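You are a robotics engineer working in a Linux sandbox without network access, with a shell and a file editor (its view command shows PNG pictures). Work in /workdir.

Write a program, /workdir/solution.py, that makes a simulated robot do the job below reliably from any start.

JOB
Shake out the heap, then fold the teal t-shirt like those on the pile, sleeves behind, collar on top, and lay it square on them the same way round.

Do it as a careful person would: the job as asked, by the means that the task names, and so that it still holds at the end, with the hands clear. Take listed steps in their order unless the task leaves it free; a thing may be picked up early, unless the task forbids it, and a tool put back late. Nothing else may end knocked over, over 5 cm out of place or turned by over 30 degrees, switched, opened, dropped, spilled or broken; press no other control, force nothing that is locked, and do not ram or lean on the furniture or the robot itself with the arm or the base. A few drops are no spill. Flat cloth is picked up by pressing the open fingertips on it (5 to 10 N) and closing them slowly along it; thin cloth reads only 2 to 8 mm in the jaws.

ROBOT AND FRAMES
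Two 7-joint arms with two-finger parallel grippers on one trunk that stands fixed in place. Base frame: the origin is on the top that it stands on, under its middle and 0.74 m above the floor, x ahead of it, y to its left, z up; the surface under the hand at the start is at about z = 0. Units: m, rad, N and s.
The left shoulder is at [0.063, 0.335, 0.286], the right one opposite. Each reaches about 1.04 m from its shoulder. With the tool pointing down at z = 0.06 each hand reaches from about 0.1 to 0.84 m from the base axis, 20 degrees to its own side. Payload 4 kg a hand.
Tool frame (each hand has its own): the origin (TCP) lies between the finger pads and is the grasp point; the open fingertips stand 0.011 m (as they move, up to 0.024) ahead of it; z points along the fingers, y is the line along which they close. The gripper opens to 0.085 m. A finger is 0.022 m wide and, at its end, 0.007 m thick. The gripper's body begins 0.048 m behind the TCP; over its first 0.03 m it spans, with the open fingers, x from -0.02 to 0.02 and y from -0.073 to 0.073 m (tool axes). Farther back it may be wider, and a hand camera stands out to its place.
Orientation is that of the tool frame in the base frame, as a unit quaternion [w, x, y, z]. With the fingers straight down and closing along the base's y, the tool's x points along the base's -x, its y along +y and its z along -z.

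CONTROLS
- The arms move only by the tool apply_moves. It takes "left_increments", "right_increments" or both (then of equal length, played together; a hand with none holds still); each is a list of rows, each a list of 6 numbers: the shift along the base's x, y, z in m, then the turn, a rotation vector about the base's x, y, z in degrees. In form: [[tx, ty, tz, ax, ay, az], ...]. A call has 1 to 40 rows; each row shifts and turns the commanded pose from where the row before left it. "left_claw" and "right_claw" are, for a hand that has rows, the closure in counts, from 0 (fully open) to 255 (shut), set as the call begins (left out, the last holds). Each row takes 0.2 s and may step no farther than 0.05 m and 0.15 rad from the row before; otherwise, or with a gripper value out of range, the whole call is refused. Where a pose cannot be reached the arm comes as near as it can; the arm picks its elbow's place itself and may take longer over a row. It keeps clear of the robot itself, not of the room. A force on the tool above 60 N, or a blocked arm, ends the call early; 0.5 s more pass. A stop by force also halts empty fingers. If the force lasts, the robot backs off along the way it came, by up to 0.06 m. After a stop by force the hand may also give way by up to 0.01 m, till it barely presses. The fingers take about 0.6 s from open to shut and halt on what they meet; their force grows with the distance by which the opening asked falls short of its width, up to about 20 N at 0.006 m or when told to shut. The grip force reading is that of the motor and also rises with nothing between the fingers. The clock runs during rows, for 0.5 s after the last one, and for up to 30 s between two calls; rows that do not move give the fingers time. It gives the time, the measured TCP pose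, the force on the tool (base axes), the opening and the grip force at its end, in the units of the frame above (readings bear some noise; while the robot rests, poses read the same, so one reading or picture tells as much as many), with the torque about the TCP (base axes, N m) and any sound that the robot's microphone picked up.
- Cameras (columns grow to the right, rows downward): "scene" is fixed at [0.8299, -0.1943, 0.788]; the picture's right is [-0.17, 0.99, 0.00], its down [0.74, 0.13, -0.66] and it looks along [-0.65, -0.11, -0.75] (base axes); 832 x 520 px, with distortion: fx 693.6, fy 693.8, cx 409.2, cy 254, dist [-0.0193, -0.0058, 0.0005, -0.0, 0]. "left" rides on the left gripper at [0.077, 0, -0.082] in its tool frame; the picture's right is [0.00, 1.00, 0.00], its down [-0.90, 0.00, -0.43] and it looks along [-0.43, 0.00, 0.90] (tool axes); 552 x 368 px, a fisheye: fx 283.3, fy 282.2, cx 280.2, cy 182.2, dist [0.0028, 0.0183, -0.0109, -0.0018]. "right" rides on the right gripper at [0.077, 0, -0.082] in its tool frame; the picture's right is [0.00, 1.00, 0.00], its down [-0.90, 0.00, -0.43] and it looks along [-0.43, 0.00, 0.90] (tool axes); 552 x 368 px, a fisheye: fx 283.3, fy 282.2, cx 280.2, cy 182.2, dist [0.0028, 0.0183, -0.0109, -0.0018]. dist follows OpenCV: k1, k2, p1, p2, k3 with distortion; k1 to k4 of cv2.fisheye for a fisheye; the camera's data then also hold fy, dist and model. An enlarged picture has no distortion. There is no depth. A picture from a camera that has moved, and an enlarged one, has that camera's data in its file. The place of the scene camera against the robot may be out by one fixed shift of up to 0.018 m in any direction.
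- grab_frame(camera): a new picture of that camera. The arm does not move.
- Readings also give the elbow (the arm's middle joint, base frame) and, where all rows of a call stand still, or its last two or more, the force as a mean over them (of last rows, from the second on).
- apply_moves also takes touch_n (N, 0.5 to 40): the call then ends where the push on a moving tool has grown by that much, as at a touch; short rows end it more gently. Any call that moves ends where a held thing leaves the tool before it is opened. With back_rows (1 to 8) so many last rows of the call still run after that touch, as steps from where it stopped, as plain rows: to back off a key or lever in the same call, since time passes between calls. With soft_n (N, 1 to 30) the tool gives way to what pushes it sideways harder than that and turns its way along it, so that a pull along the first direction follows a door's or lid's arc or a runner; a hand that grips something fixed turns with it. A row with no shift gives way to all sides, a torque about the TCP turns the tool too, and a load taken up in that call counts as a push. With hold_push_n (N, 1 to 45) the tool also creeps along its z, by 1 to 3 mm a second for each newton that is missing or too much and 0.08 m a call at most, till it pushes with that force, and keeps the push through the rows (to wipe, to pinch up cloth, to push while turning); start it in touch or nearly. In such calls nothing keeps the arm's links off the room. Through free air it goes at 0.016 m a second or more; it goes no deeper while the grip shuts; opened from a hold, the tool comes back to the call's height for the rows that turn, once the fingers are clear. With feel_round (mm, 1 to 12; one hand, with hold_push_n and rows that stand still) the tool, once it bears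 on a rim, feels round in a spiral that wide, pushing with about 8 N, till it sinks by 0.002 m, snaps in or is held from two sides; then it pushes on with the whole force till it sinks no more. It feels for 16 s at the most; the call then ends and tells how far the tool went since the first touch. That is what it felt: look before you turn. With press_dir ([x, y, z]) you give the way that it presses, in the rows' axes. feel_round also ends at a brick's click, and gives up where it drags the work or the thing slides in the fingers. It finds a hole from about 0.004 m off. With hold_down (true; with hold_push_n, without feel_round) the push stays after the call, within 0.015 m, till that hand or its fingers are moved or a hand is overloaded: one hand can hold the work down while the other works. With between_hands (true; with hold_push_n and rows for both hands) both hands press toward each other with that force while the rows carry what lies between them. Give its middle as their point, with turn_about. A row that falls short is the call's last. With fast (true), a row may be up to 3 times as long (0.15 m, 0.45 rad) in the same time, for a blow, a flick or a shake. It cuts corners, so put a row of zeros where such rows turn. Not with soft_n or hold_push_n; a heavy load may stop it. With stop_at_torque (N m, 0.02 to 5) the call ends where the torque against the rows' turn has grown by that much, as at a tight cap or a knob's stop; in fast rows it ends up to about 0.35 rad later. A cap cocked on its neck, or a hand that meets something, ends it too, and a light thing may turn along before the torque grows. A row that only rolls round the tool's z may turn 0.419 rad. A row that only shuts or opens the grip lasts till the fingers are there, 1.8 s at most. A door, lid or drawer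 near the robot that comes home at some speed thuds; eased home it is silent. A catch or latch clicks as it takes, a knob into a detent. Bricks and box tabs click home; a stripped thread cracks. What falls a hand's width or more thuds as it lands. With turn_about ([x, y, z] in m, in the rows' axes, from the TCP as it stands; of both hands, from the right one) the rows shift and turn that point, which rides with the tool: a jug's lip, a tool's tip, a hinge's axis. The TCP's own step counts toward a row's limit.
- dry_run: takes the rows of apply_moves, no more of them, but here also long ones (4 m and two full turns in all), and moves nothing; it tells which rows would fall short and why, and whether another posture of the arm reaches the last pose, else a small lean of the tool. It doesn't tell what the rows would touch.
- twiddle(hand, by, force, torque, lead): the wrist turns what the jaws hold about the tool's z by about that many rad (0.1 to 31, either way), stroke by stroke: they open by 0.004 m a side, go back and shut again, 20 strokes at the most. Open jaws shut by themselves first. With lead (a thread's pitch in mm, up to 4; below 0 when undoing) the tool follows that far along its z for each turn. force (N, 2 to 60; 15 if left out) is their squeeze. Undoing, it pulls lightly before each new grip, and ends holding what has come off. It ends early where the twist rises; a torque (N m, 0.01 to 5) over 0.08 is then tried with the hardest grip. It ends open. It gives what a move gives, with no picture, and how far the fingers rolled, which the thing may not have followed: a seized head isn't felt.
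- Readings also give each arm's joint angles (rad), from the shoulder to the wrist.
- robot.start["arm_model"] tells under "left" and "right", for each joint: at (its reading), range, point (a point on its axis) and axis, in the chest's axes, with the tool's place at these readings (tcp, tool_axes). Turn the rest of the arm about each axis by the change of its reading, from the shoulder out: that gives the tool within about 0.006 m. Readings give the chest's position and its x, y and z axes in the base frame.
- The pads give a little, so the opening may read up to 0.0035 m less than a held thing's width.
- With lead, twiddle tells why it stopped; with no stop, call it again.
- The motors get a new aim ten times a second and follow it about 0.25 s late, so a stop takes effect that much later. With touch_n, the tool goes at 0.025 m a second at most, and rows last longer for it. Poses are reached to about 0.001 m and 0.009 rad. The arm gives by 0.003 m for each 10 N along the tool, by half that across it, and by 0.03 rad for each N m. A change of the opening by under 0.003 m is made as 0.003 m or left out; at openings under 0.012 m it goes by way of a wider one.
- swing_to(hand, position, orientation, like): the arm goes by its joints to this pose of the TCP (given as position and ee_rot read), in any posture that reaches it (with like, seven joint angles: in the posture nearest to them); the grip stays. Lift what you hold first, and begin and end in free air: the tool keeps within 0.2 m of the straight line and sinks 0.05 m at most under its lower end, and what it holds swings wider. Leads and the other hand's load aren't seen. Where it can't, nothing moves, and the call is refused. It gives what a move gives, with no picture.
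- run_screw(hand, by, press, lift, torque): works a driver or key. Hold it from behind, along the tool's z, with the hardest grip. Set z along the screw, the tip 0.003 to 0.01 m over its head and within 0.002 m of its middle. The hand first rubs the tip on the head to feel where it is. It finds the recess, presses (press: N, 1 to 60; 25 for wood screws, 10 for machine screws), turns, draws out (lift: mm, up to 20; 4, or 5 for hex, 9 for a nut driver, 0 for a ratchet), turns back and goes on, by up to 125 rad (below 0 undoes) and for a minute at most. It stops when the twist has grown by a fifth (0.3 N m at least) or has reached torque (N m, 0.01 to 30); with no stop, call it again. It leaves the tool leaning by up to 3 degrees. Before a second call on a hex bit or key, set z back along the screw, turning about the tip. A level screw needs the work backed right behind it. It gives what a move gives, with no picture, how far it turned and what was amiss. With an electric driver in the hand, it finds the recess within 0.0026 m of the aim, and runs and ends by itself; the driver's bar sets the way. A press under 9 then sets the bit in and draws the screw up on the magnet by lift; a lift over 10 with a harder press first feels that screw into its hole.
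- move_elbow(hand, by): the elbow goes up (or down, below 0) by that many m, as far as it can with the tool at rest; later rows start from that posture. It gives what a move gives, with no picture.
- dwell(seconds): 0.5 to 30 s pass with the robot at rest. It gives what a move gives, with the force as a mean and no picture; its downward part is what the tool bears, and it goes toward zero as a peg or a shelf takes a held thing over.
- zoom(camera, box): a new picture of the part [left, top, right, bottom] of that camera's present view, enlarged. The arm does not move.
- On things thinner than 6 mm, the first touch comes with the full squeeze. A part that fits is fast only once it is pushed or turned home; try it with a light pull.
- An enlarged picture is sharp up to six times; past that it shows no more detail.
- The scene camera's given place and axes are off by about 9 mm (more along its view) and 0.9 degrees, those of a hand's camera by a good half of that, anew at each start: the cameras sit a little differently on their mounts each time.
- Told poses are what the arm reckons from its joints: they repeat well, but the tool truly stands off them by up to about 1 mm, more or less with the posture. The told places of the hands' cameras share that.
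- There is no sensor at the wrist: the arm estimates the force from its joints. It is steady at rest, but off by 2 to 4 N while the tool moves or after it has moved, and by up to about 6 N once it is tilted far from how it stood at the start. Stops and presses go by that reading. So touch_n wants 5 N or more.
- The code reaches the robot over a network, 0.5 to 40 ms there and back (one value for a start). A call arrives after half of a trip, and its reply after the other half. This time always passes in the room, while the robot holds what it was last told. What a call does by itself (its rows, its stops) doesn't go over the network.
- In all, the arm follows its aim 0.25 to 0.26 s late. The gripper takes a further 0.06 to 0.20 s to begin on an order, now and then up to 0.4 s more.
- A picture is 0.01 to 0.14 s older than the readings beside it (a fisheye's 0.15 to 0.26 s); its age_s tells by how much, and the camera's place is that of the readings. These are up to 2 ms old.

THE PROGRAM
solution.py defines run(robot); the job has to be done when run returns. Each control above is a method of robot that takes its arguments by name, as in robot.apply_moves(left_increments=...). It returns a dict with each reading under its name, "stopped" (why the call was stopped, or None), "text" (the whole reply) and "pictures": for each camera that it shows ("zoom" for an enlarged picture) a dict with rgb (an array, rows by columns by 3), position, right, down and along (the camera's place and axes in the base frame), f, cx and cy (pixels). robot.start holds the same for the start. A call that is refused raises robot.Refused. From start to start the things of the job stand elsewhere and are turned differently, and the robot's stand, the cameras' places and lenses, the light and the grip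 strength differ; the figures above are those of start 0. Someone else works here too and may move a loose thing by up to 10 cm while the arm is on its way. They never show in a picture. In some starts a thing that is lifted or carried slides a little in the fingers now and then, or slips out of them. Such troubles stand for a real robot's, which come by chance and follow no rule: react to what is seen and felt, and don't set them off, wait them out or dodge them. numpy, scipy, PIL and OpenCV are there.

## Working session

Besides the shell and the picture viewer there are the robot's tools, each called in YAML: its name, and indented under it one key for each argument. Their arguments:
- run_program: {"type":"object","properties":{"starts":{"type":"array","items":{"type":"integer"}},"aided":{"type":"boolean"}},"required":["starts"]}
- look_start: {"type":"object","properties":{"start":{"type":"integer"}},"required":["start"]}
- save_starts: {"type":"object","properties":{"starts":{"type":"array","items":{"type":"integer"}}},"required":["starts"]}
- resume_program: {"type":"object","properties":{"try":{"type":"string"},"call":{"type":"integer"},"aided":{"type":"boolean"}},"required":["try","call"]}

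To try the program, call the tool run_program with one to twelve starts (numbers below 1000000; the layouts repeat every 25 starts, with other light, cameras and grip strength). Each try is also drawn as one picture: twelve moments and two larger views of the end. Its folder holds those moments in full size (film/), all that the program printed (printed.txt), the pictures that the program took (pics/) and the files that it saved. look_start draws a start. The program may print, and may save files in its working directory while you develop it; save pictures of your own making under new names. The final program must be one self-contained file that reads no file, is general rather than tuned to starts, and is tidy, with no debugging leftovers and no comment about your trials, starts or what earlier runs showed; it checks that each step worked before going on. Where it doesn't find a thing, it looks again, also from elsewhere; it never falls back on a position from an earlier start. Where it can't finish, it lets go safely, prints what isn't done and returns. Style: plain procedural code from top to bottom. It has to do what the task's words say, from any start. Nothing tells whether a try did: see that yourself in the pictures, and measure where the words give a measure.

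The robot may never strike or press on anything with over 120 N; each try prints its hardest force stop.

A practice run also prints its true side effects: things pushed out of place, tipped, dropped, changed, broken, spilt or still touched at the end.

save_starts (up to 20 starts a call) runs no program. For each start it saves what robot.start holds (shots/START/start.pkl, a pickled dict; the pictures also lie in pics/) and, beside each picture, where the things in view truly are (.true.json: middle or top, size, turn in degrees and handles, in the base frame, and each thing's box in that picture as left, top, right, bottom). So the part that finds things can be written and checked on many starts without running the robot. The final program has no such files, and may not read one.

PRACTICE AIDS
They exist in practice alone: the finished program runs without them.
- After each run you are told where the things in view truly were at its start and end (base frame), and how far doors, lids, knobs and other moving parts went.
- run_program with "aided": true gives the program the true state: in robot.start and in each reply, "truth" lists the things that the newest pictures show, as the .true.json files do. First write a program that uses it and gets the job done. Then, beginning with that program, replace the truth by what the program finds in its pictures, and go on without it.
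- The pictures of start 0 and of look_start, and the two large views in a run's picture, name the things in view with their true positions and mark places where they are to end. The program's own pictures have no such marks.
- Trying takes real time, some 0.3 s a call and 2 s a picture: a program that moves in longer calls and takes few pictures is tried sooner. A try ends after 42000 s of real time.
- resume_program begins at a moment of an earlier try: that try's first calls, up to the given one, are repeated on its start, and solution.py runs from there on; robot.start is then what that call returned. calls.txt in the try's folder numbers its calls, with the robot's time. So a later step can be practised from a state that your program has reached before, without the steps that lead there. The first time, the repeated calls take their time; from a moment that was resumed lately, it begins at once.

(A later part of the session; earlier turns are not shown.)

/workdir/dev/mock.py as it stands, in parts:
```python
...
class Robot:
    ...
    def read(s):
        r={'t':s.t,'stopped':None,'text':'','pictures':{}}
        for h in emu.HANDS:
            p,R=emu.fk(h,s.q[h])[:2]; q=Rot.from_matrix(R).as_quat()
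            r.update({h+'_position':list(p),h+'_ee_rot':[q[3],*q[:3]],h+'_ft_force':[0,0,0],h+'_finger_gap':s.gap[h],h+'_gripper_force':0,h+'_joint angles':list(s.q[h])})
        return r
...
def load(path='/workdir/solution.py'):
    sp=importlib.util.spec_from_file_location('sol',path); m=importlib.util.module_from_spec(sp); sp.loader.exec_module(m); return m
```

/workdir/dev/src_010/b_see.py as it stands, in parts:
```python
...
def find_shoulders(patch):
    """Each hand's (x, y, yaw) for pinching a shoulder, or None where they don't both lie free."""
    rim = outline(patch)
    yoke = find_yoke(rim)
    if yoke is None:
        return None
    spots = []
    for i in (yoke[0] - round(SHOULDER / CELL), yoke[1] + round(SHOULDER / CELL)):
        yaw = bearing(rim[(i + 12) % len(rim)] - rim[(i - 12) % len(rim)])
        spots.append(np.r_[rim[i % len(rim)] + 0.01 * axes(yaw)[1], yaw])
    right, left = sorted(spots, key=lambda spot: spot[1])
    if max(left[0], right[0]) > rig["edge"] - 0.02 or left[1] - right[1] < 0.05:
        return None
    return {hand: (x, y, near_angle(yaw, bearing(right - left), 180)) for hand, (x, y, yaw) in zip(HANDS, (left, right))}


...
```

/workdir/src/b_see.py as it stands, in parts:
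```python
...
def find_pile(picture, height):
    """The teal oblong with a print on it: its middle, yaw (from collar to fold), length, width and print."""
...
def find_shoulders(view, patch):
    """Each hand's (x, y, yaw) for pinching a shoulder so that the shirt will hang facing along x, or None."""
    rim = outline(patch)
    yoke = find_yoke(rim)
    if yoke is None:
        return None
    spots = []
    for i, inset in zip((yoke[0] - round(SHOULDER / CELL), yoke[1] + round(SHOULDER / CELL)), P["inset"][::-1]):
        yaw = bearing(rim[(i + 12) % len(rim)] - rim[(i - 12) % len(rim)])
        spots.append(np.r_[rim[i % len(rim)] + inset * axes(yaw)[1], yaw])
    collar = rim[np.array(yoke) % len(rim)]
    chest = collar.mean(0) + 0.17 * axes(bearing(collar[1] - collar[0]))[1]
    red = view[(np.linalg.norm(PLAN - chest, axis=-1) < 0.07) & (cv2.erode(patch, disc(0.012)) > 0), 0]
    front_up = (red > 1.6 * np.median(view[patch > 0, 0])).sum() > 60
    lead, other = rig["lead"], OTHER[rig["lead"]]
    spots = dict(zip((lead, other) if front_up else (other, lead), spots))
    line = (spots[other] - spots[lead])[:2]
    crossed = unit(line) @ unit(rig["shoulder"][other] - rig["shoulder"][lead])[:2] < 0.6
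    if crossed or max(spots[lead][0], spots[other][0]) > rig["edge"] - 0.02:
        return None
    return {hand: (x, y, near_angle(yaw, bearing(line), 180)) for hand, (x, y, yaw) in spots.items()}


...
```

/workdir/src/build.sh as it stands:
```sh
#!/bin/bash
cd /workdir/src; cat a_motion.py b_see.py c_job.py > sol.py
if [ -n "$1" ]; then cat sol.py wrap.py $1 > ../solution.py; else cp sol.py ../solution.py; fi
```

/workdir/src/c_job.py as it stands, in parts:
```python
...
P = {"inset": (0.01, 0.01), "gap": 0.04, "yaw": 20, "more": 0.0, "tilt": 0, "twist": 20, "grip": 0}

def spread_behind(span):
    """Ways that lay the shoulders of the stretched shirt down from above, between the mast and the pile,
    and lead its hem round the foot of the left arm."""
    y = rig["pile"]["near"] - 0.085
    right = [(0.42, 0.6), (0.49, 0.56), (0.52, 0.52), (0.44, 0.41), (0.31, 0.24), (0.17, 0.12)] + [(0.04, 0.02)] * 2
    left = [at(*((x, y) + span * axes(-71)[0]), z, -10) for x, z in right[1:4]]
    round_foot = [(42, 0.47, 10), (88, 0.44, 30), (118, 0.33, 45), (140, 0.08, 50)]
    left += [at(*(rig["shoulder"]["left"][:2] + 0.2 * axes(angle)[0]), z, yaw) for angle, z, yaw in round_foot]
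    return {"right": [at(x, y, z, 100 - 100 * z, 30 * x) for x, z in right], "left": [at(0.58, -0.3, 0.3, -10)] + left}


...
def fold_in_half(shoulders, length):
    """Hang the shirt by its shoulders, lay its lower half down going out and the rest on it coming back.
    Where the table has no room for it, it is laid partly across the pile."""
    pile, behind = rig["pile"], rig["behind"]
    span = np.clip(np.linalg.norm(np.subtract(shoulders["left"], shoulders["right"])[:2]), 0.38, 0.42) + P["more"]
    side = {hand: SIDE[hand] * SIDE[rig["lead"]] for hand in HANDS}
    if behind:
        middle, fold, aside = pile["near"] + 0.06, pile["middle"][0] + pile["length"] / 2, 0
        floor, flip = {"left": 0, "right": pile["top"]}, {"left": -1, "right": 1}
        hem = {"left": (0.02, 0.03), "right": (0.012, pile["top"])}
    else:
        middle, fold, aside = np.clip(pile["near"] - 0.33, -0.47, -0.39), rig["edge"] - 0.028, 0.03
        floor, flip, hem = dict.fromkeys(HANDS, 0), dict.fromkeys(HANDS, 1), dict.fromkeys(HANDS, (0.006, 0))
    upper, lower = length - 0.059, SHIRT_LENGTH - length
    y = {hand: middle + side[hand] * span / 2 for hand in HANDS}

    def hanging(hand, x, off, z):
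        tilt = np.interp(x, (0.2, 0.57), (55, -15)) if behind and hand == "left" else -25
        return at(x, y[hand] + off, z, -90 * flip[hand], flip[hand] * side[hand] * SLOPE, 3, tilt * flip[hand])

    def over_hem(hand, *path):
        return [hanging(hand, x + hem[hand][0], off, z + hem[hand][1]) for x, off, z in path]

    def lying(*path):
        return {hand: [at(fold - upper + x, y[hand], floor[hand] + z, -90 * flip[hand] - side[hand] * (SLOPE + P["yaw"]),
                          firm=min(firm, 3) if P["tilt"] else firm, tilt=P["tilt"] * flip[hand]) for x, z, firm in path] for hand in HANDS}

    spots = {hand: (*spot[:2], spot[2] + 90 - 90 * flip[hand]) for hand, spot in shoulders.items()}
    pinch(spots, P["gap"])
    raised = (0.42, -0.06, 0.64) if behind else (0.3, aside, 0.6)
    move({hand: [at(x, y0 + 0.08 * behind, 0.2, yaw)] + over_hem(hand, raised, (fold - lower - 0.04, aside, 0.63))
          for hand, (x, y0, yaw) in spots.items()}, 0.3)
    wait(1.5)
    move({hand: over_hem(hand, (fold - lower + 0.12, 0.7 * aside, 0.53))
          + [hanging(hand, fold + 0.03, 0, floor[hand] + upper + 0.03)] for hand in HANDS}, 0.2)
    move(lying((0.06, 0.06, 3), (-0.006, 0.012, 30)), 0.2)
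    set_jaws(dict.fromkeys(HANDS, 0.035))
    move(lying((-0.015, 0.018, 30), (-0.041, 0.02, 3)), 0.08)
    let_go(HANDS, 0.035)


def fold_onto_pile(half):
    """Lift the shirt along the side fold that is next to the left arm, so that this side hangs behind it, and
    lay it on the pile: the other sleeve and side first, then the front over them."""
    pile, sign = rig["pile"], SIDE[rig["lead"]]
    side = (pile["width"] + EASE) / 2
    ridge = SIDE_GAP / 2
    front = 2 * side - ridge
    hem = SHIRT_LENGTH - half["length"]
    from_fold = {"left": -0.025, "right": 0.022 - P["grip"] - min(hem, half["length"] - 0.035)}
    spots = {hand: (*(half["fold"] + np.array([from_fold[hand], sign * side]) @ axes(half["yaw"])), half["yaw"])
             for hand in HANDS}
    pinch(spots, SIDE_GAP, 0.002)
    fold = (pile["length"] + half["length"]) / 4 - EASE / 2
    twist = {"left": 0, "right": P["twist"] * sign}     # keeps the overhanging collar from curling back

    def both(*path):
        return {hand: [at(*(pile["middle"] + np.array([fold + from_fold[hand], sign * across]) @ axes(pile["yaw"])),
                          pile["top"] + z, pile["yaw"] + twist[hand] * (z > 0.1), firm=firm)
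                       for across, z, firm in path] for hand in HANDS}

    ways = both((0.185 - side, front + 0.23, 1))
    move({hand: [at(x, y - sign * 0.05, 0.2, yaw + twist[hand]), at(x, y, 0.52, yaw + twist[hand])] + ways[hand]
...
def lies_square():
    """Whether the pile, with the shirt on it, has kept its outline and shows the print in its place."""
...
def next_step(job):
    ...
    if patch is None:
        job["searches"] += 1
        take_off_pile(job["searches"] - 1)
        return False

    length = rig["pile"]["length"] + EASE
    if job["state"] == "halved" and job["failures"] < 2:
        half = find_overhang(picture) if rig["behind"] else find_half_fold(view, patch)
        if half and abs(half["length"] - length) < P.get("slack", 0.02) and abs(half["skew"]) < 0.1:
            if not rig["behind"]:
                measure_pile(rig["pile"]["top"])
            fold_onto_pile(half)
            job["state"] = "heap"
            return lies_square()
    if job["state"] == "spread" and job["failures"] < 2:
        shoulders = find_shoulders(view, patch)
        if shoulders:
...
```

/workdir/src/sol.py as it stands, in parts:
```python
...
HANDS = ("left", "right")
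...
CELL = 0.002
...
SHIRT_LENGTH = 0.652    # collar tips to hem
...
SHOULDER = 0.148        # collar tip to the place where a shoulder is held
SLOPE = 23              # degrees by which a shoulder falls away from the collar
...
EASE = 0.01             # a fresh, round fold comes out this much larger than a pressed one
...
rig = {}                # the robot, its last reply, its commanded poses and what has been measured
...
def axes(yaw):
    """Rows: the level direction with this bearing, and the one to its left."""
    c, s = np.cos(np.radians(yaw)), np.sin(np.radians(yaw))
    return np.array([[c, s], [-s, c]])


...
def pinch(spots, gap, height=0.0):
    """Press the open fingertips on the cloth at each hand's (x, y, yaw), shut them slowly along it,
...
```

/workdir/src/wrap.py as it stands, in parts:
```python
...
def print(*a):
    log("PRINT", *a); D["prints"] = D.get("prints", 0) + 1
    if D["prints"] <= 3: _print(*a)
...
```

View /workdir/pics/m.png

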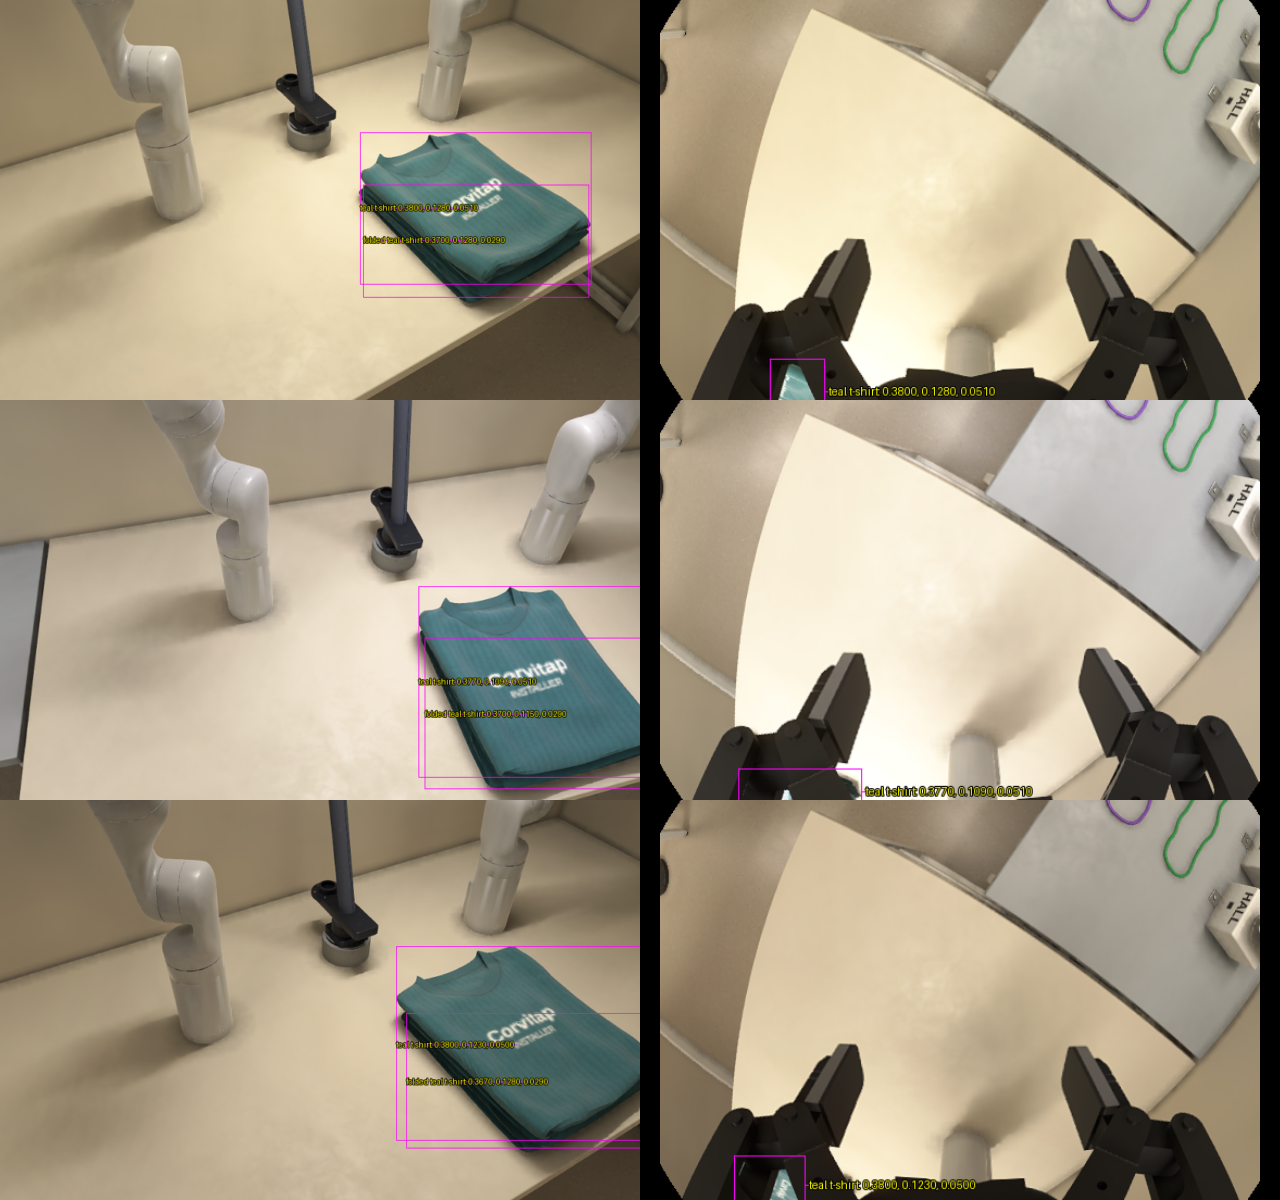

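```bash
cd /workdir/src; python - <<'E'
c=open('c_job.py').read()
i=c.index('P = {'); j=c.index('def spread_behind')
c=c[:i]+c[j:]
c=c.replace(', 0.38, 0.42) + P["more"]',', 0.38, 0.42)')
c=c.replace('hem = {"left": (0.02, 0.03), "right": (0.012, pile["top"])}','hem = {"left": (0.028, 0.03), "right": (0.02, pile["top"])}')
c=c.replace('rig["edge"] - 0.028, 0.03\n','rig["edge"] - 0.028, 0.013\n').replace('dict.fromkeys(HANDS, (0.006, 0))','dict.fromkeys(HANDS, (0.016, 0))')
c=c.replace('length - 0.059, SHIRT','length - 0.052, SHIRT')
c=c.replace('''(SLOPE + P["yaw"]),
                          firm=min(firm, 3) if P["tilt"] else firm, tilt=P["tilt"] * flip[hand]) for x, z, firm in path] for hand in HANDS}''','''(SLOPE + 20),
                          firm=3, tilt=-22 * (flip[hand] > 0)) for x, z in path] for hand in HANDS}''')
c=c.replace('lying((0.06, 0.06, 3), (-0.006, 0.012, 30))','lying((0.06, 0.06), (-0.006, 0.012))').replace('lying((-0.015, 0.018, 30), (-0.041, 0.02, 3))','lying((-0.015, 0.018), (-0.041, 0.02))')
c=c.replace('pinch(spots, P["gap"])','pinch(spots, 0.031)')
c=c.replace('''    hem = SHIRT_LENGTH - half["length"]
    from_fold = {"left": -0.025, "right": 0.022 - P["grip"] - min(hem, half["length"] - 0.035)}''','''    hem = SHIRT_LENGTH - half["length"] - 0.2 * sign * half["skew"]
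    from_fold = {"left": -0.025, "right": 0.012 - min(hem, half["length"] - 0.04)}''')
c=c.replace('P["twist"] * sign}     #','10 * sign}     #').replace('/ 4 - EASE / 2','/ 4')
c=c.replace('P.get("slack", 0.02)','0.02')
open('c_job.py','w').write(c)
b=open('b_see.py').read()
b=b.replace('''    for i, inset in zip((yoke[0] - round(SHOULDER / CELL), yoke[1] + round(SHOULDER / CELL)), P["inset"][::-1]):''','''    for i in (yoke[0] - round(SHOULDER / CELL), yoke[1] + round(SHOULDER / CELL)):''').replace('inset * axes','0.01 * axes')
open('b_see.py','w').write(b)
E
./build.sh; cd ../dev; python names.py; cat > sq.py <<'E'
import sys,glob,pickle,re,numpy as np
from mock import load
m=load('/workdir/src/sol.py'); np.set_printoptions(precision=0,suppress=True)
for d in sorted(sum([glob.glob('/workdir/runs/'+a+'*') for a in sys.argv[1:]],[])):
    f=sorted(glob.glob(d+'/p*lies_square.pkl'))
    if not f: continue
    p,T=pickle.load(open(f[-1],'rb')); m.rig.update(p['rig']); pile=m.rig['pile']; now=m.find_pile(p,pile['top']+0.015)
    if not now: print(d[-12:],None); continue
    A=m.axes(pile['yaw']); sh=A@(now['middle']-pile['middle']); ds=np.array([now['length']-pile['length'],now['width']-pile['width']])/2
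    print(d[-12:],'BT'[int(not m.rig['behind'])],'collar/right',1000*(ds-sh),'fold/left',1000*(ds+sh),'print',1000*A@(now['print']-pile['print']).mean(0),'turn %.1f'%(now['slant']+now['yaw']-pile['slant']-pile['yaw']))
E
python sq.py 025 027
```

```text
unused: []
025_start751 T collar/right [ 9. 12.] fold/left [-4.  0.] print [-1. -9.] turn -0.8
025_start752 B collar/right [11.  1.] fold/left [-3. 17.] print [4. 1.] turn 2.9
025_start753 B collar/right [14. -4.] fold/left [-4. 21.] print [-6.  2.] turn 3.1
025_start754 T collar/right [11.  9.] fold/left [-4.  1.] print [-9. -5.] turn -1.6
025_start756 B collar/right [10.  8.] fold/left [ 7. 18.] print [-0.  9.] turn 0.7
025_start759 T collar/right [11.  9.] fold/left [-4.  2.] print [ 0. -8.] turn -2.0
025_start768 B collar/right [11.  3.] fold/left [-2. 10.] print [ 1. -3.] turn -0.3
025_start777 B collar/right [ 8. -4.] fold/left [ 1. 19.] print [-3. 12.] turn -1.1
025_start781 B collar/right [19.  4.] fold/left [ 8. 21.] print [-16.  -4.] turn -0.8
025_start793 B collar/right [-2.  4.] fold/left [-1. 13.] print [14. -4.] turn -1.4
027_start825 T collar/right [18. 10.] fold/left [3. 0.] print [-14.  -4.] turn -1.3
027_start826 T collar/right [17. 15.] fold/left [-4.  2.] print [-9. -6.] turn 1.5
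027_start829 T collar/right [14.  7.] fold/left [-3.  4.] print [-8. -4.] turn 1.0
027_start830 T collar/right [10.  7.] fold/left [-2.  1.] print [ 0. -7.] turn 0.8
027_start832 T collar/right [13.  7.] fold/left [1. 3.] print [-15.   4.] turn 2.5
027_start833 T collar/right [15. 14.] fold/left [-3.  5.] print [ -0. -10.] turn -1.6
027_start834 T collar/right [18. 11.] fold/left [-4.  1.] print [-15.  -1.] turn -2.1
027_start835 T collar/right [11.  8.] fold/left [-5.  2.] print [ -3. -10.] turn -1.0
027_start836 T collar/right [14. 12.] fold/left [-4.  0.] print [-9. -1.] turn -2.9
027_start837 T collar/right [12.  6.] fold/left [3. 5.] print [-10.   3.] turn 1.0
027_start838 T collar/right [11.  3.] fold/left [-1. -1.] print [-3. -3.] turn 1.7
027_start839 T collar/right [8. 2.] fold/left [-4.  3.] print [-1. -4.] turn 0.9
```

```bash
cd /workdir; ls; ls src dev; wc -l src/*.py solution.py; cat src/build.sh; cat src/wrap.py
```

```text
dev
pics
runs
shots
solution.py
src
start0
dev:
bias.py
both.py
crop.py
e1.py
e2.py
e3.py
e4.py
e5.py
edges.py
emu.py
fin.py
fuzz.py
geo.py
half.py
hem.py
ikfit.py
kin0.py
l0.py
l1.py
l2.py
lamp.py
leans.py
lg.sh
lib0.py
m5.py
m6.py
m7.py
m8.py
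mock.py
mock2.py
mockx.py
mont.py
names.py
off.py
optchk.py
plan1.py
raw.py
rev.py
seq.py
sq.py
src_010
src_017
src_024
sum.sh
sw.py
sw2.py
top.py
trip.py
tv.py

src:
a_motion.py
b_see.py
build.sh
c_job.py
sol.py
wrap.py
x1.py
x2.py
x3.py
x4.py
x5.py
x6.py
   385 src/a_motion.py
   255 src/b_see.py
   371 src/c_job.py
  1011 src/sol.py
    64 src/wrap.py
    21 src/x1.py
    29 src/x2.py
    22 src/x3.py
    31 src/x4.py
    53 src/x5.py
    52 src/x6.py
  1011 solution.py
  3305 total
#!/bin/bash
cd /workdir/src; cat a_motion.py b_see.py c_job.py > sol.py
if [ -n "$1" ]; then cat sol.py wrap.py $1 > ../solution.py; else cp sol.py ../solution.py; fi


# ======================= dev wrapper =======================
import os, time, pickle, inspect
np.set_printoptions(precision=3, suppress=True, linewidth=220, legacy="1.25")
_run = run
D = dict(n=0, calls=0, t0=time.time(), limit=1e9)
class Stop(Exception): pass
def log(*a):
    with open("log.txt", "a") as f: _print(*a, file=f)
_print = print
def print(*a):
    log("PRINT", *a); D["prints"] = D.get("prints", 0) + 1
    if D["prints"] <= 3: _print(*a)
def short(v):
    if isinstance(v, dict): return {k: short(x) for k, x in v.items()} if "rgb" not in v else "pic"
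    if isinstance(v, np.ndarray): return np.round(v, 4).tolist() if v.size < 20 else "arr"
    if isinstance(v, (list, tuple)): return [short(x) for x in v]
    if isinstance(v, (float, np.floating)): return round(float(v), 4)
    return v
class Proxy:
    def __init__(s, r):
        s.r = r; s.Refused = r.Refused; s.start = r.start
        if "arm_model" not in s.start:
            z = pickle.load(open("/workdir/shots/0/start.pkl", "rb")); s.start = {**z, **s.start}
    def __getattr__(s, name):
        def f(**k):
            try: r = getattr(s.r, name)(**k)
            except s.Refused as e:
                log("   !! refused", name, e); raise
            D["calls"] += 1
            with open("trace.pkl", "ab") as o: pickle.dump((name, k, {x: r[x] for x in r if x not in ("pictures", "truth")}), o)
            who = [x.function for x in inspect.stack(0)[1:] if x.function not in ("play", "follow", "move", "f", "g", "take_picture", "look_beside")][:2]
            if name == "grab_frame":
                D["n"] += 1; cam = k["camera"]; tag = f"p{D['n']:03d}_{cam}_{D.pop('tag', None) or who[-1]}"
                p = r["pictures"][cam]; p = dict(p, hand=cam, mount=rig["mount"].get(cam), position=to_work(p["position"]), **{n: np.array(p[n]) @ rig["work"] for n in ("right", "down", "along")})
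                p["rig"] = {n: v for n, v in rig.items() if n not in ("robot", "reply")}
                T = [dict(t, **{n: np.round(to_work(np.c_[t[n], np.zeros(len(t[n]))] if np.shape(t[n])[-1] == 2 else t[n]), 3).tolist() for n in ("own_corners", "neck", "centre", "corners") if n in t}, **({"yaw": (t["yaw"] - bearing(rig["work"][:, 0])) % 180} if t.get("yaw") is not None else {})) for t in r.get("truth") or []]
                pickle.dump((p, T), open(tag + ".pkl", "wb"))
                log("  ", tag, "call", D["calls"])
            else:
                log(f"[{time.time()-D['t0']:.0f}s t={r['t']:.1f} c{D['calls']}] {'' if name == 'apply_moves' else name} {'<'.join(who)}", *[f"| {h[0]} {to_work(r[h+'_position'])} F{np.round(r[h+'_ft_force']).astype(int)} g{r[h+'_finger_gap']*1000:.1f}/{r[h+'_gripper_force']:.0f} q{np.round(r[h+'_joint angles'],1)}" for h in HANDS])
                if r["stopped"]: log("   !! stopped", r["stopped"])
                for key in r:
                    if "reach" in key or "sound" in key or "slid" in key: log("   !!", key, r[key])
                if r["t"] > D["limit"]: raise Stop()
            return r
        return f
def traced(name):
    fn = globals()[name]
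    def g(*a, **k):
        r = fn(*a, **k); log("  ->", name, short(r)); return r
    globals()[name] = g
def snap(tag, *cams):
    for c in cams: D["tag"] = tag; rig["robot"].grab_frame(camera=c)
def run(robot):
    D["start"] = int(os.getcwd().split("start")[-1].split("_")[0])
    for n in ("find_pile", "true_up_camera", "find_table_edge", "find_tip", "grip_on_tip", "find_shoulders", "find_half_fold", "find_overhang", "take_lowest_corner", "lies_square"):
        if n in globals(): traced(n)
    try:
        experiment(Proxy(robot))
    except Stop:
        print("dev time limit")
    log("mount", rig["mount"]["right"])
```

```bash
cd /workdir; cat src/a_motion.py
```

```text
"""Shake out a heaped t-shirt, fold it like those on the pile and lay it square on them.

1. Find the pile, and use its print to true up the right hand's camera.
2. Lift the shirt by a tip, shake it, take its lowest corner too and draw it flat over the table's edge.
3. Lift it by the shoulders and lay it front up with its lower half tucked under.
4. Lift it along one side fold and lay it on the pile so that both sides and sleeves come under it.
Every step is checked in a picture or in the fingers, and is done again where it failed.
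"""
from contextlib import suppress

import cv2
import numpy as np
from scipy.ndimage import gaussian_filter1d
from scipy.optimize import least_squares, minimize
from scipy.spatial.transform import Rotation

HANDS = ("left", "right")
OTHER = {"left": "right", "right": "left"}
SIDE = {"left": 1, "right": -1}
OPEN = 0.085            # full opening of the jaws
TIP = 0.024             # shut fingertips ahead of the TCP
STEPS = 30              # steps of the job, repeats included, before it is given up
HELD = 0.0012           # smallest opening that means cloth in the jaws

# Balls (x, y, z in the tool frame, radius) that cover a hand, and the radii of those along the arm.
HAND_BALLS = np.array([[0, 0, 0, .02], [0, .04, -.06, .025], [0, -.04, -.06, .025], [0, 0, -.11, .045],
                       [0, 0, -.16, .047], [0, 0, -.21, .047], [0, 0, -.26, .05], [.077, 0, -.09, .025],
                       [.06, .025, -.15, .025], [.06, -.025, -.15, .025]])
RADII = np.r_[[0.05] * 3, [0.058] * 7, [0.052] * 5, HAND_BALLS[:, 3]]

# Balls (base frame) that cover the robot's mast, which leans backward, with its bracket and head.
MAST = np.vstack([np.linspace([-.022, 0, .13, .025], [-.155, 0, .68, .03], 10),
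                  [[-.07, 0, .13, .025], [-.115, 0, .13, .025], [-.15, 0, .76, .04],
                   [-.115, .04, .83, .075], [-.115, -.04, .83, .075]]])

# Joint angles through which either arm swings its hand level over the mast's head, to work behind the trunk.
OVER_THE_TOP = np.array([[0.8, -0.1, 0, 1.1, 0, 1.1, 1.2], [0.6, -0.25, -0.3, 0.45, 0, 1.1, 0],
                         [0.45, -0.25, -1.3, 0.45, 0, 0.98, 0], [0.3, -0.22, -2.3, 0.45, 0, 0.9, 0],
                         [0.3, -0.45, -2.4, 1.35, -0.3, 1.45, 0]])

# The job is described in a work frame whose x runs along the pile's shirts, from the collar down. With the
# work ahead of the trunk that is the base frame; behind it, the frame is turned with the pile.
#   lead: the hand on the pile's side, which shakes the shirt     swivel: degrees by which the elbows stand out
#   rear: room behind the shoulders     parked: places out of the way (base frame)     scan: where to look for the pile
#   over: bounds of the views from above     shake, landing: where the shirt is shaken and where its end comes down
AHEAD = {"lead": "left", "swivel": 0, "rear": 0.26, "parked": {"left": (0.44, 0.44), "right": (0.3, -0.72)},
         "scan": [0.1, -0.15, -0.4, 0.25], "over": ([0.28, -0.6], [0.46, 0]), "shake": (0.38, -0.25),
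         "landing": (0.33, -0.47)}
BEHIND = {"lead": "right", "swivel": 30, "rear": 0.1, "parked": {"left": (-0.32, 0.36), "right": (-0.42, -0.42)},
          "scan": [0.25, 0.45, 0.12], "over": ([0.28, -0.1], [0.34, 0]), "shake": (0.44, -0.08),
          "landing": (0.68, -0.15)}
TRUNK_PLACE = (0.2, -0.4)

# The plan view into which all pictures are redrawn: rows run along x, columns along y.
CELL = 0.002
PLAN = np.stack(np.meshgrid(np.arange(-0.1, 0.75, CELL), np.arange(-0.9, 0.7, CELL), indexing="ij"), -1)

# The cut of a t-shirt.
SHIRT_LENGTH = 0.652    # collar tips to hem
SHIRT_WIDTH = 0.48
PRINT_DEPTH = 0.200     # collar tips to the middle of the chest print
SHOULDER = 0.148        # collar tip to the place where a shoulder is held
SLOPE = 23              # degrees by which a shoulder falls away from the collar
HALF_YOKE = np.array([[0.04, 0.014], [0.076, 0], [0.1, 0.017], [0.136, 0.032], [0.174, 0.047], [0.208, 0.062]])
EASE = 0.01             # a fresh, round fold comes out this much larger than a pressed one
SIDE_GAP = 0.06         # opening with which the side fold is pinched

rig = {}                # the robot, its last reply, its commanded poses and what has been measured


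# ---------------------------------------------------------------- geometry

def unit(v):
    return v / (np.linalg.norm(v, axis=-1, keepdims=True) + 1e-12)


def turn(vector):
    return Rotation.from_rotvec(vector).as_matrix()


def turn_between(before, after):
    return Rotation.from_matrix(after @ before.T).as_rotvec()


def bearing(v):
    return np.degrees(np.arctan2(v[1], v[0]))


def axes(yaw):
    """Rows: the level direction with this bearing, and the one to its left."""
    c, s = np.cos(np.radians(yaw)), np.sin(np.radians(yaw))
    return np.array([[c, s], [-s, c]])


def near_angle(angle, wanted, period=360):
    return angle - period * np.round((angle - wanted) / period)


def excess(v):
    return np.maximum(v, 0) ** 2


# ---------------------------------------------------------------- moving

def at(x, y, z, yaw, lean=0, firm=1, tilt=0):
    """A waypoint of the fingertips. yaw is the bearing of the hand's camera side, lean the wanted lean of
    the fingers toward it, tilt that to its right, and firm how strongly they are kept to the tilt."""
    return np.array([x, y, z, yaw, np.radians(lean), np.radians(tilt), 1 / min(firm, 3), 1 / firm])


def tool_axes(yaw, lean):
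    """Tool orientations for yaws and leans (toward the camera side, and across it)."""
    c, s = np.cos(np.radians(yaw)), np.sin(np.radians(yaw))
    x, y = np.stack([c, s, 0 * c], -1), np.stack([s, -c, 0 * c], -1)
    tilt = lean[..., :1] * y - lean[..., 1:] * x
    return turn(tilt.reshape(-1, 3)).reshape(tilt.shape + (3,)) @ np.stack([x, y, np.cross(x, y)], -1)


def where(hand):
    """The commanded pose of a hand as a waypoint."""
    tcp, frame = rig["aim"][hand]
    normal = np.cross([0, 0, -1], frame[:, 2])
    tilt = unit(normal) * np.arctan2(np.linalg.norm(normal), -frame[2, 2])
    upright = turn(-tilt) @ frame
    return np.r_[tcp + TIP * frame[:, 2], bearing(upright[:, 0]), tilt @ upright[:, 1], -tilt @ upright[:, 0], 1, 1]


def outward(hand, point):
    """The yaw at which an arm's wrist is untwisted over a point: about its bearing from the shoulder."""
    return bearing(np.asarray(point)[:2] - rig["shoulder"][hand][:2]) + SIDE[hand] * rig["swivel"]


def to_work(points):
    return np.array(points) @ rig["work"] + rig["origin"]


def set_work_frame(yaw, origin=(0, 0)):
    """Work in a frame turned by yaw from the base's, in which the base's origin is at this place."""
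    rig.update(work=turn([0, 0, np.radians(yaw)]), origin=np.r_[origin, 0])
    start = rig["robot"].start
    for hand in HANDS:
        joints = np.array(start["arm_model"][hand]["point"]) + start["chest position"]
        rig["shoulder"][hand] = to_work(np.r_[joints[0, :2], joints[1, 2]])
    read_aims()


def read_aims():
    for hand in HANDS:
        w, x, y, z = rig["reply"][hand + "_ee_rot"]
        frame = Rotation.from_quat([x, y, z, w]).as_matrix()
        rig["aim"][hand] = to_work(rig["reply"][hand + "_position"]), rig["work"].T @ frame


def arm_balls(hand, tips, frames):
    """Centres of balls along an arm in its plain posture, and how far the poses strain its joints."""
    upper, fore, palm = rig["links"]
    shoulder = rig["shoulder"][hand]
    tcp = tips - TIP * frames[..., 2]
    wrist = tcp - palm * frames[..., 2]
    line = unit(wrist - shoulder)
    reach = np.linalg.norm(wrist - shoulder, axis=-1)
    cos = np.clip((upper ** 2 + reach ** 2 - fore ** 2) / (2 * upper * reach), -1, 0.999)[..., None]
    up, swivel = unit([0, 0, 1] - line * line[..., 2:]), np.radians(SIDE[hand] * rig["swivel"])
    elbow = shoulder + upper * (cos * line + np.sqrt(1 - cos ** 2) * (np.cos(swivel) * up + np.sin(swivel) * np.cross(line, up)))
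    bend = np.arccos(np.clip((unit(wrist - elbow) * frames[..., 2]).sum(-1), -1, 1))
    strain = (excess(reach - (upper + fore - 0.02)) + excess(0.265 - reach) + 0.05 * excess(bend - 1.9)
              + 0.2 * excess(0.13 - reach * np.hypot(line[..., 0], line[..., 1])))
    foot = shoulder * [1, 1, 0] + np.outer([0.04, 0.12, 0.2], [0, 0, 1])
    balls = [np.broadcast_to(foot, wrist.shape[:-1] + (3, 3)),
             shoulder + np.linspace(0, 1, 7)[:, None] * (elbow - shoulder)[..., None, :],
             elbow[..., None, :] + np.linspace(0.2, 1, 5)[:, None] * (wrist - elbow)[..., None, :],
             tcp[..., None, :] + HAND_BALLS[:, :3] @ np.swapaxes(frames, -1, -2)]
    return np.concatenate(balls, -2), strain


def crowding(path, leans):
    """For each step of a path: squared lack of reach, and of room between the arms, to the mast and behind."""
    balls, total, rear = [], 0, rig["shoulder"]["right"][0] - rig["rear"]
    for i, hand in enumerate(HANDS):
        p, strain = arm_balls(hand, path[:, i, :3], tool_axes(path[:, i, 3], leans[..., i, :]))
        own = np.linalg.norm(p[..., 15:, None, :] - p[..., None, :7, :], axis=-1) - RADII[15:, None] - RADII[:7]
        total = total + strain + excess(0.02 - own).sum((-1, -2))
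        mast = np.linalg.norm(p[..., None, :] - to_work(MAST[:, :3]), axis=-1) - RADII[:, None] - MAST[:, 3]
        trunk = np.linalg.norm((p - to_work([-0.01, 0, 0]))[..., :2], axis=-1) - RADII
        total = total + excess(0.03 - mast).sum((-1, -2)) + excess(0.075 - trunk).sum(-1)
        total = total + excess(RADII + rear - p[..., 0]).sum(-1)
        balls.append(p)
    room = np.linalg.norm(balls[0][..., :, None, :] - balls[1][..., None, :, :], axis=-1) - RADII[:, None] - RADII
    return total + excess(0.035 - room).sum((-1, -2))


def plan(ways):
    """Tool poses along the waypoints, with the hands leant just enough to reach and to clear each other."""
    count = max(len(way) for way in ways.values())
    corners = []
    for hand in HANDS:
        way = [where(hand)] + list(ways.get(hand, []))
        way = np.array(way + way[-1:] * (count + 1 - len(way)))
        way[0, 6:] = np.maximum(way[1, 6:], 0.2)
        way[:, 3] = [near_angle(point[3], outward(hand, point)) for point in way]
        corners.append(way)
    corners = np.stack(corners, 1)
    path = []
    for a, b in zip(corners, corners[1:]):
        steps = int(max(np.linalg.norm((b - a)[:, :3], axis=1).max() / 0.12, np.abs(b - a)[:, 3].max() / 60)) + 1
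        path += [a + (b - a) * (k + 1) / steps for k in range(steps)]
    path = np.array(path)
    first = corners[0, :, 4:6]
    moving = np.array([[hand in ways] for hand in HANDS])
    probes = np.vstack([np.zeros(4), 1e-4 * np.eye(4)]).reshape(5, 1, 2, 2)

    def cost(tenths):
        leans = tenths.reshape(-1, 2, 2) / 10
        crowd = 2000 * crowding(path, leans + probes)
        change = np.diff(np.concatenate([first[None], leans]), axis=0)
        off = leans - path[..., 4:6]
        slope = ((crowd[1:] - crowd[0]).T / 1e-4).reshape(-1, 2, 2) + 2 * off / path[..., 6:] + 4 * change
        slope[:-1] -= 4 * change[1:]
        total = crowd[0].sum() + (off ** 2 / path[..., 6:]).sum() + 2 * (change ** 2).sum()
        return total, (slope * moving).ravel() / 10

    guess = np.where(moving, (path[..., 4:6] + first) / 2, first)
    best = minimize(cost, 10 * guess.ravel(), jac=True, method="L-BFGS-B", options={"maxiter": 80, "ftol": 1e-5})
    leans = best.x.reshape(-1, 2, 2) / 10
    if crowding(path, leans).max() > 0.025 ** 2:
        raise RuntimeError("the arms have no room for a move")
    return {hand: [(tip - TIP * frame[:, 2], frame)
                   for tip, frame in zip(path[:, i, :3], tool_axes(path[:, i, 3], leans[:, i]))]
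            for i, hand in enumerate(HANDS) if hand in ways}


def joint_signs(hand):
    return np.array([-SIDE[hand], 1, SIDE[hand], 1, SIDE[hand], 1, SIDE[hand]])


def plain_posture(hand, point):
    """Joint angles at a waypoint with the elbow up and nothing twisted; bent over backward behind the trunk."""
    frame = tool_axes(point[3], point[4:6])
    upper, fore = unit(np.diff(arm_balls(hand, point[:3], frame)[0][[3, 9, 14]], axis=0)) @ rig["work"].T
    hinge, elbow = unit(np.cross(upper, fore)), np.arccos(upper @ fore)
    upper_frame = np.array([np.cross(hinge, upper), hinge, upper]).T
    wrist_turn = (upper_frame @ turn([0, elbow, 0])).T @ rig["work"] @ frame * [-1, -1, 1]
    shoulder, wrist = Rotation.from_matrix([upper_frame, wrist_turn]).as_euler("ZYZ")
    if rig["behind"] or abs(shoulder[2]) > np.pi / 2:
        shoulder = shoulder * [1, -1, 1] + [np.pi, 0, np.pi]
    if abs(wrist[0]) > 2:
        wrist = wrist * [1, -1, 1] + [np.pi, 0, np.pi]
    return near_angle(np.r_[shoulder, elbow, wrist], 0, 2 * np.pi) * joint_signs(hand)


def swing(hand, tcp, frame, joints):
    """Go to a pose by the joints, into the posture nearest to these joint angles."""
    quaternion = Rotation.from_matrix(rig["work"] @ frame).as_quat()
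    rig["reply"] = rig["robot"].swing_to(hand=hand, position=(rig["work"] @ (tcp - rig["origin"])).tolist(),
                                         orientation=np.roll(quaternion, 1).tolist(), like=joints.tolist())
    rig["aim"][hand] = tcp, frame
    if rig["reply"]["stopped"]:
        read_aims()
        raise RuntimeError(rig["reply"]["stopped"])


def swing_to_point(hand, point):
    frame = tool_axes(point[3], point[4:6])
    swing(hand, point[:3] - TIP * frame[:, 2], frame, plain_posture(hand, point))


def swing_to_joints(hand, joints):
    angles = joints * joint_signs(hand)
    upper = rig["work"].T @ Rotation.from_euler("ZYZ", angles[:3]).as_matrix()
    fore = upper @ turn([0, angles[3], 0])
    frame = fore @ Rotation.from_euler("ZYZ", angles[4:]).as_matrix() * [-1, -1, 1]
    swing(hand, rig["shoulder"][hand] + rig["links"] @ [upper[:, 2], fore[:, 2], frame[:, 2]], frame, joints)


def untwist(hands, most):
    """Elbows wander as the hands move: bring back those whose upper arm is twisted by more than most."""
    for hand in hands:
        twist = rig["reply"][hand + "_joint angles"][2] - plain_posture(hand, where(hand))[2]
        if abs(twist) > most and where(hand)[2] > 0.12:
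            with suppress(rig["robot"].Refused):
                swing_to_point(hand, where(hand))


def play(rows, gaps=None, fast=False):
    """Send rows to the robot; gives how many of them were reached."""
    claws = {hand + "_claw": int(round(255 * (1 - gap / OPEN))) for hand, gap in (gaps or {}).items()}
    count = len(next(iter(rows.values())))
    for i in range(0, count, 40):
        part = {hand + "_increments": (np.reshape(own[i:i + 40], (-1, 3)) @ rig["work"].T).reshape(-1, 6).tolist()
                for hand, own in rows.items()}
        reply = rig["reply"] = rig["robot"].apply_moves(**part, **claws, fast=fast)
        short = [int(reply[key].split()[1].strip(",")) for key in reply if "out of reach" in key]
        if reply["stopped"] or short:
            read_aims()
            if reply["stopped"]:
                raise RuntimeError(reply["stopped"])
            return i + min(short) - 1
    return count


def follow(poses, speed, gaps=None, tries=3):
    """Move the tools through poses together, at an even speed with a soft start and end."""
    poses = {hand: [rig["aim"][hand]] + way for hand, way in poses.items()}
    spin = min(max(3.5 * speed, 0.7), 1.8)
    spans = np.max([[max(np.linalg.norm(b[0] - a[0]) / speed, np.linalg.norm(turn_between(a[1], b[1])) / spin)
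                     for a, b in zip(way, way[1:])] for way in poses.values()], axis=0) / 0.2 + 1e-6
    shares = np.ones(int(np.ceil(spans.sum())))
    if len(shares) > 3:
        shares = np.r_[0.5, shares[1:], 0.5]
    marks = np.interp(np.cumsum(shares) / shares.sum() * spans.sum(), np.r_[0, np.cumsum(spans)], range(len(spans) + 1))
    stations, rows = {}, {}
    for hand, way in poses.items():
        own = stations[hand] = way[:1]
        for mark in marks:
            i = min(int(mark), len(spans) - 1)
            a, b = way[i:i + 2]
            own.append((a[0] + (mark - i) * (b[0] - a[0]), turn((mark - i) * turn_between(a[1], b[1])) @ a[1]))
        rows[hand] = [np.r_[b[0] - a[0], np.degrees(turn_between(a[1], b[1]))] for a, b in zip(own, own[1:])]
    size = np.array(list(rows.values()))
    fast = np.linalg.norm(size[..., :3], axis=-1).max() > 0.0499 or np.linalg.norm(size[..., 3:], axis=-1).max() > 8.5
    reached = play(rows, gaps, bool(fast))
    if reached == len(marks):
        rig["aim"].update({hand: way[-1] for hand, way in poses.items()})
    elif tries > 1:
        untwist(HANDS, 0)
        follow({hand: own[reached + 1:] for hand, own in stations.items()}, speed, gaps, tries - 1)
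    else:
        raise RuntimeError("a hand fell short of its aim")


def move(ways, speed=0.45, gaps=None):
    if not all(holds(hand) for hand in HANDS):
        untwist(HANDS, 0.9)
    follow(plan(ways), speed, gaps)


def set_jaws(gaps):
    play({hand: [np.zeros(6)] for hand in gaps}, gaps)


def wait(seconds):
    rig["reply"] = rig["robot"].dwell(seconds=seconds)


def holds(hand):
    return HELD < rig["reply"][hand + "_finger_gap"] < 0.025


def pinch(spots, gap, height=0.0):
    """Press the open fingertips on the cloth at each hand's (x, y, yaw), shut them slowly along it,
    and try the hold with a short lift."""
    def pressing(hand, opening, lift=0.0):
        frame = rig["aim"][hand][1]
        ahead = TIP - 0.013 * (max(opening - 0.008, 0) / 0.077) ** 2
        z = height + lift - 0.001 + 0.011 * abs(frame[2, 0]) + opening / 2 * abs(frame[2, 1])
        return [(np.r_[spots[hand][:2], z] - ahead * frame[:, 2], frame)]

    move({hand: [at(x, y, height + 0.13, yaw, firm=3)] for hand, (x, y, yaw) in spots.items()},
         gaps=dict.fromkeys(spots, gap))
    untwist(spots, 0.35)
    move({hand: [at(x, y, height + 0.06, yaw, firm=30), at(x, y, height + 0.012, yaw, firm=300)]
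          for hand, (x, y, yaw) in spots.items()}, 0.2)
    follow({hand: pressing(hand, gap) for hand in spots}, 0.045)
    for opening in np.linspace(gap, 0, round(gap / 0.015) + 1)[1:]:
        with suppress(RuntimeError):    # cloth that gives way between the closing jaws can end a row
            follow({hand: pressing(hand, opening) for hand in spots}, 0.2, dict.fromkeys(spots, opening))
    set_jaws(dict.fromkeys(spots, 0))
    with suppress(RuntimeError):        # a slip ends the call, and shows in the fingers
        follow({hand: pressing(hand, 0, 0.05) for hand in spots}, 0.15)
    if not all(holds(hand) for hand in spots):
        follow({hand: pressing(hand, 0, 0.01) for hand in spots}, 0.15)
        let_go(spots)
        raise RuntimeError("the fingers got no hold")


def let_go(hands, gap=0.04):
    """Open the jaws and rise clear of the cloth."""
    set_jaws(dict.fromkeys(hands, gap))
    move({hand: [at(*where(hand)[:2], max(where(hand)[2], 0.15), where(hand)[3], firm=3)] for hand in hands}, 0.3)


def parked(hand):
    place = to_work([*rig["parked"][hand], 0.3])
    return at(*place, outward(hand, place))
```

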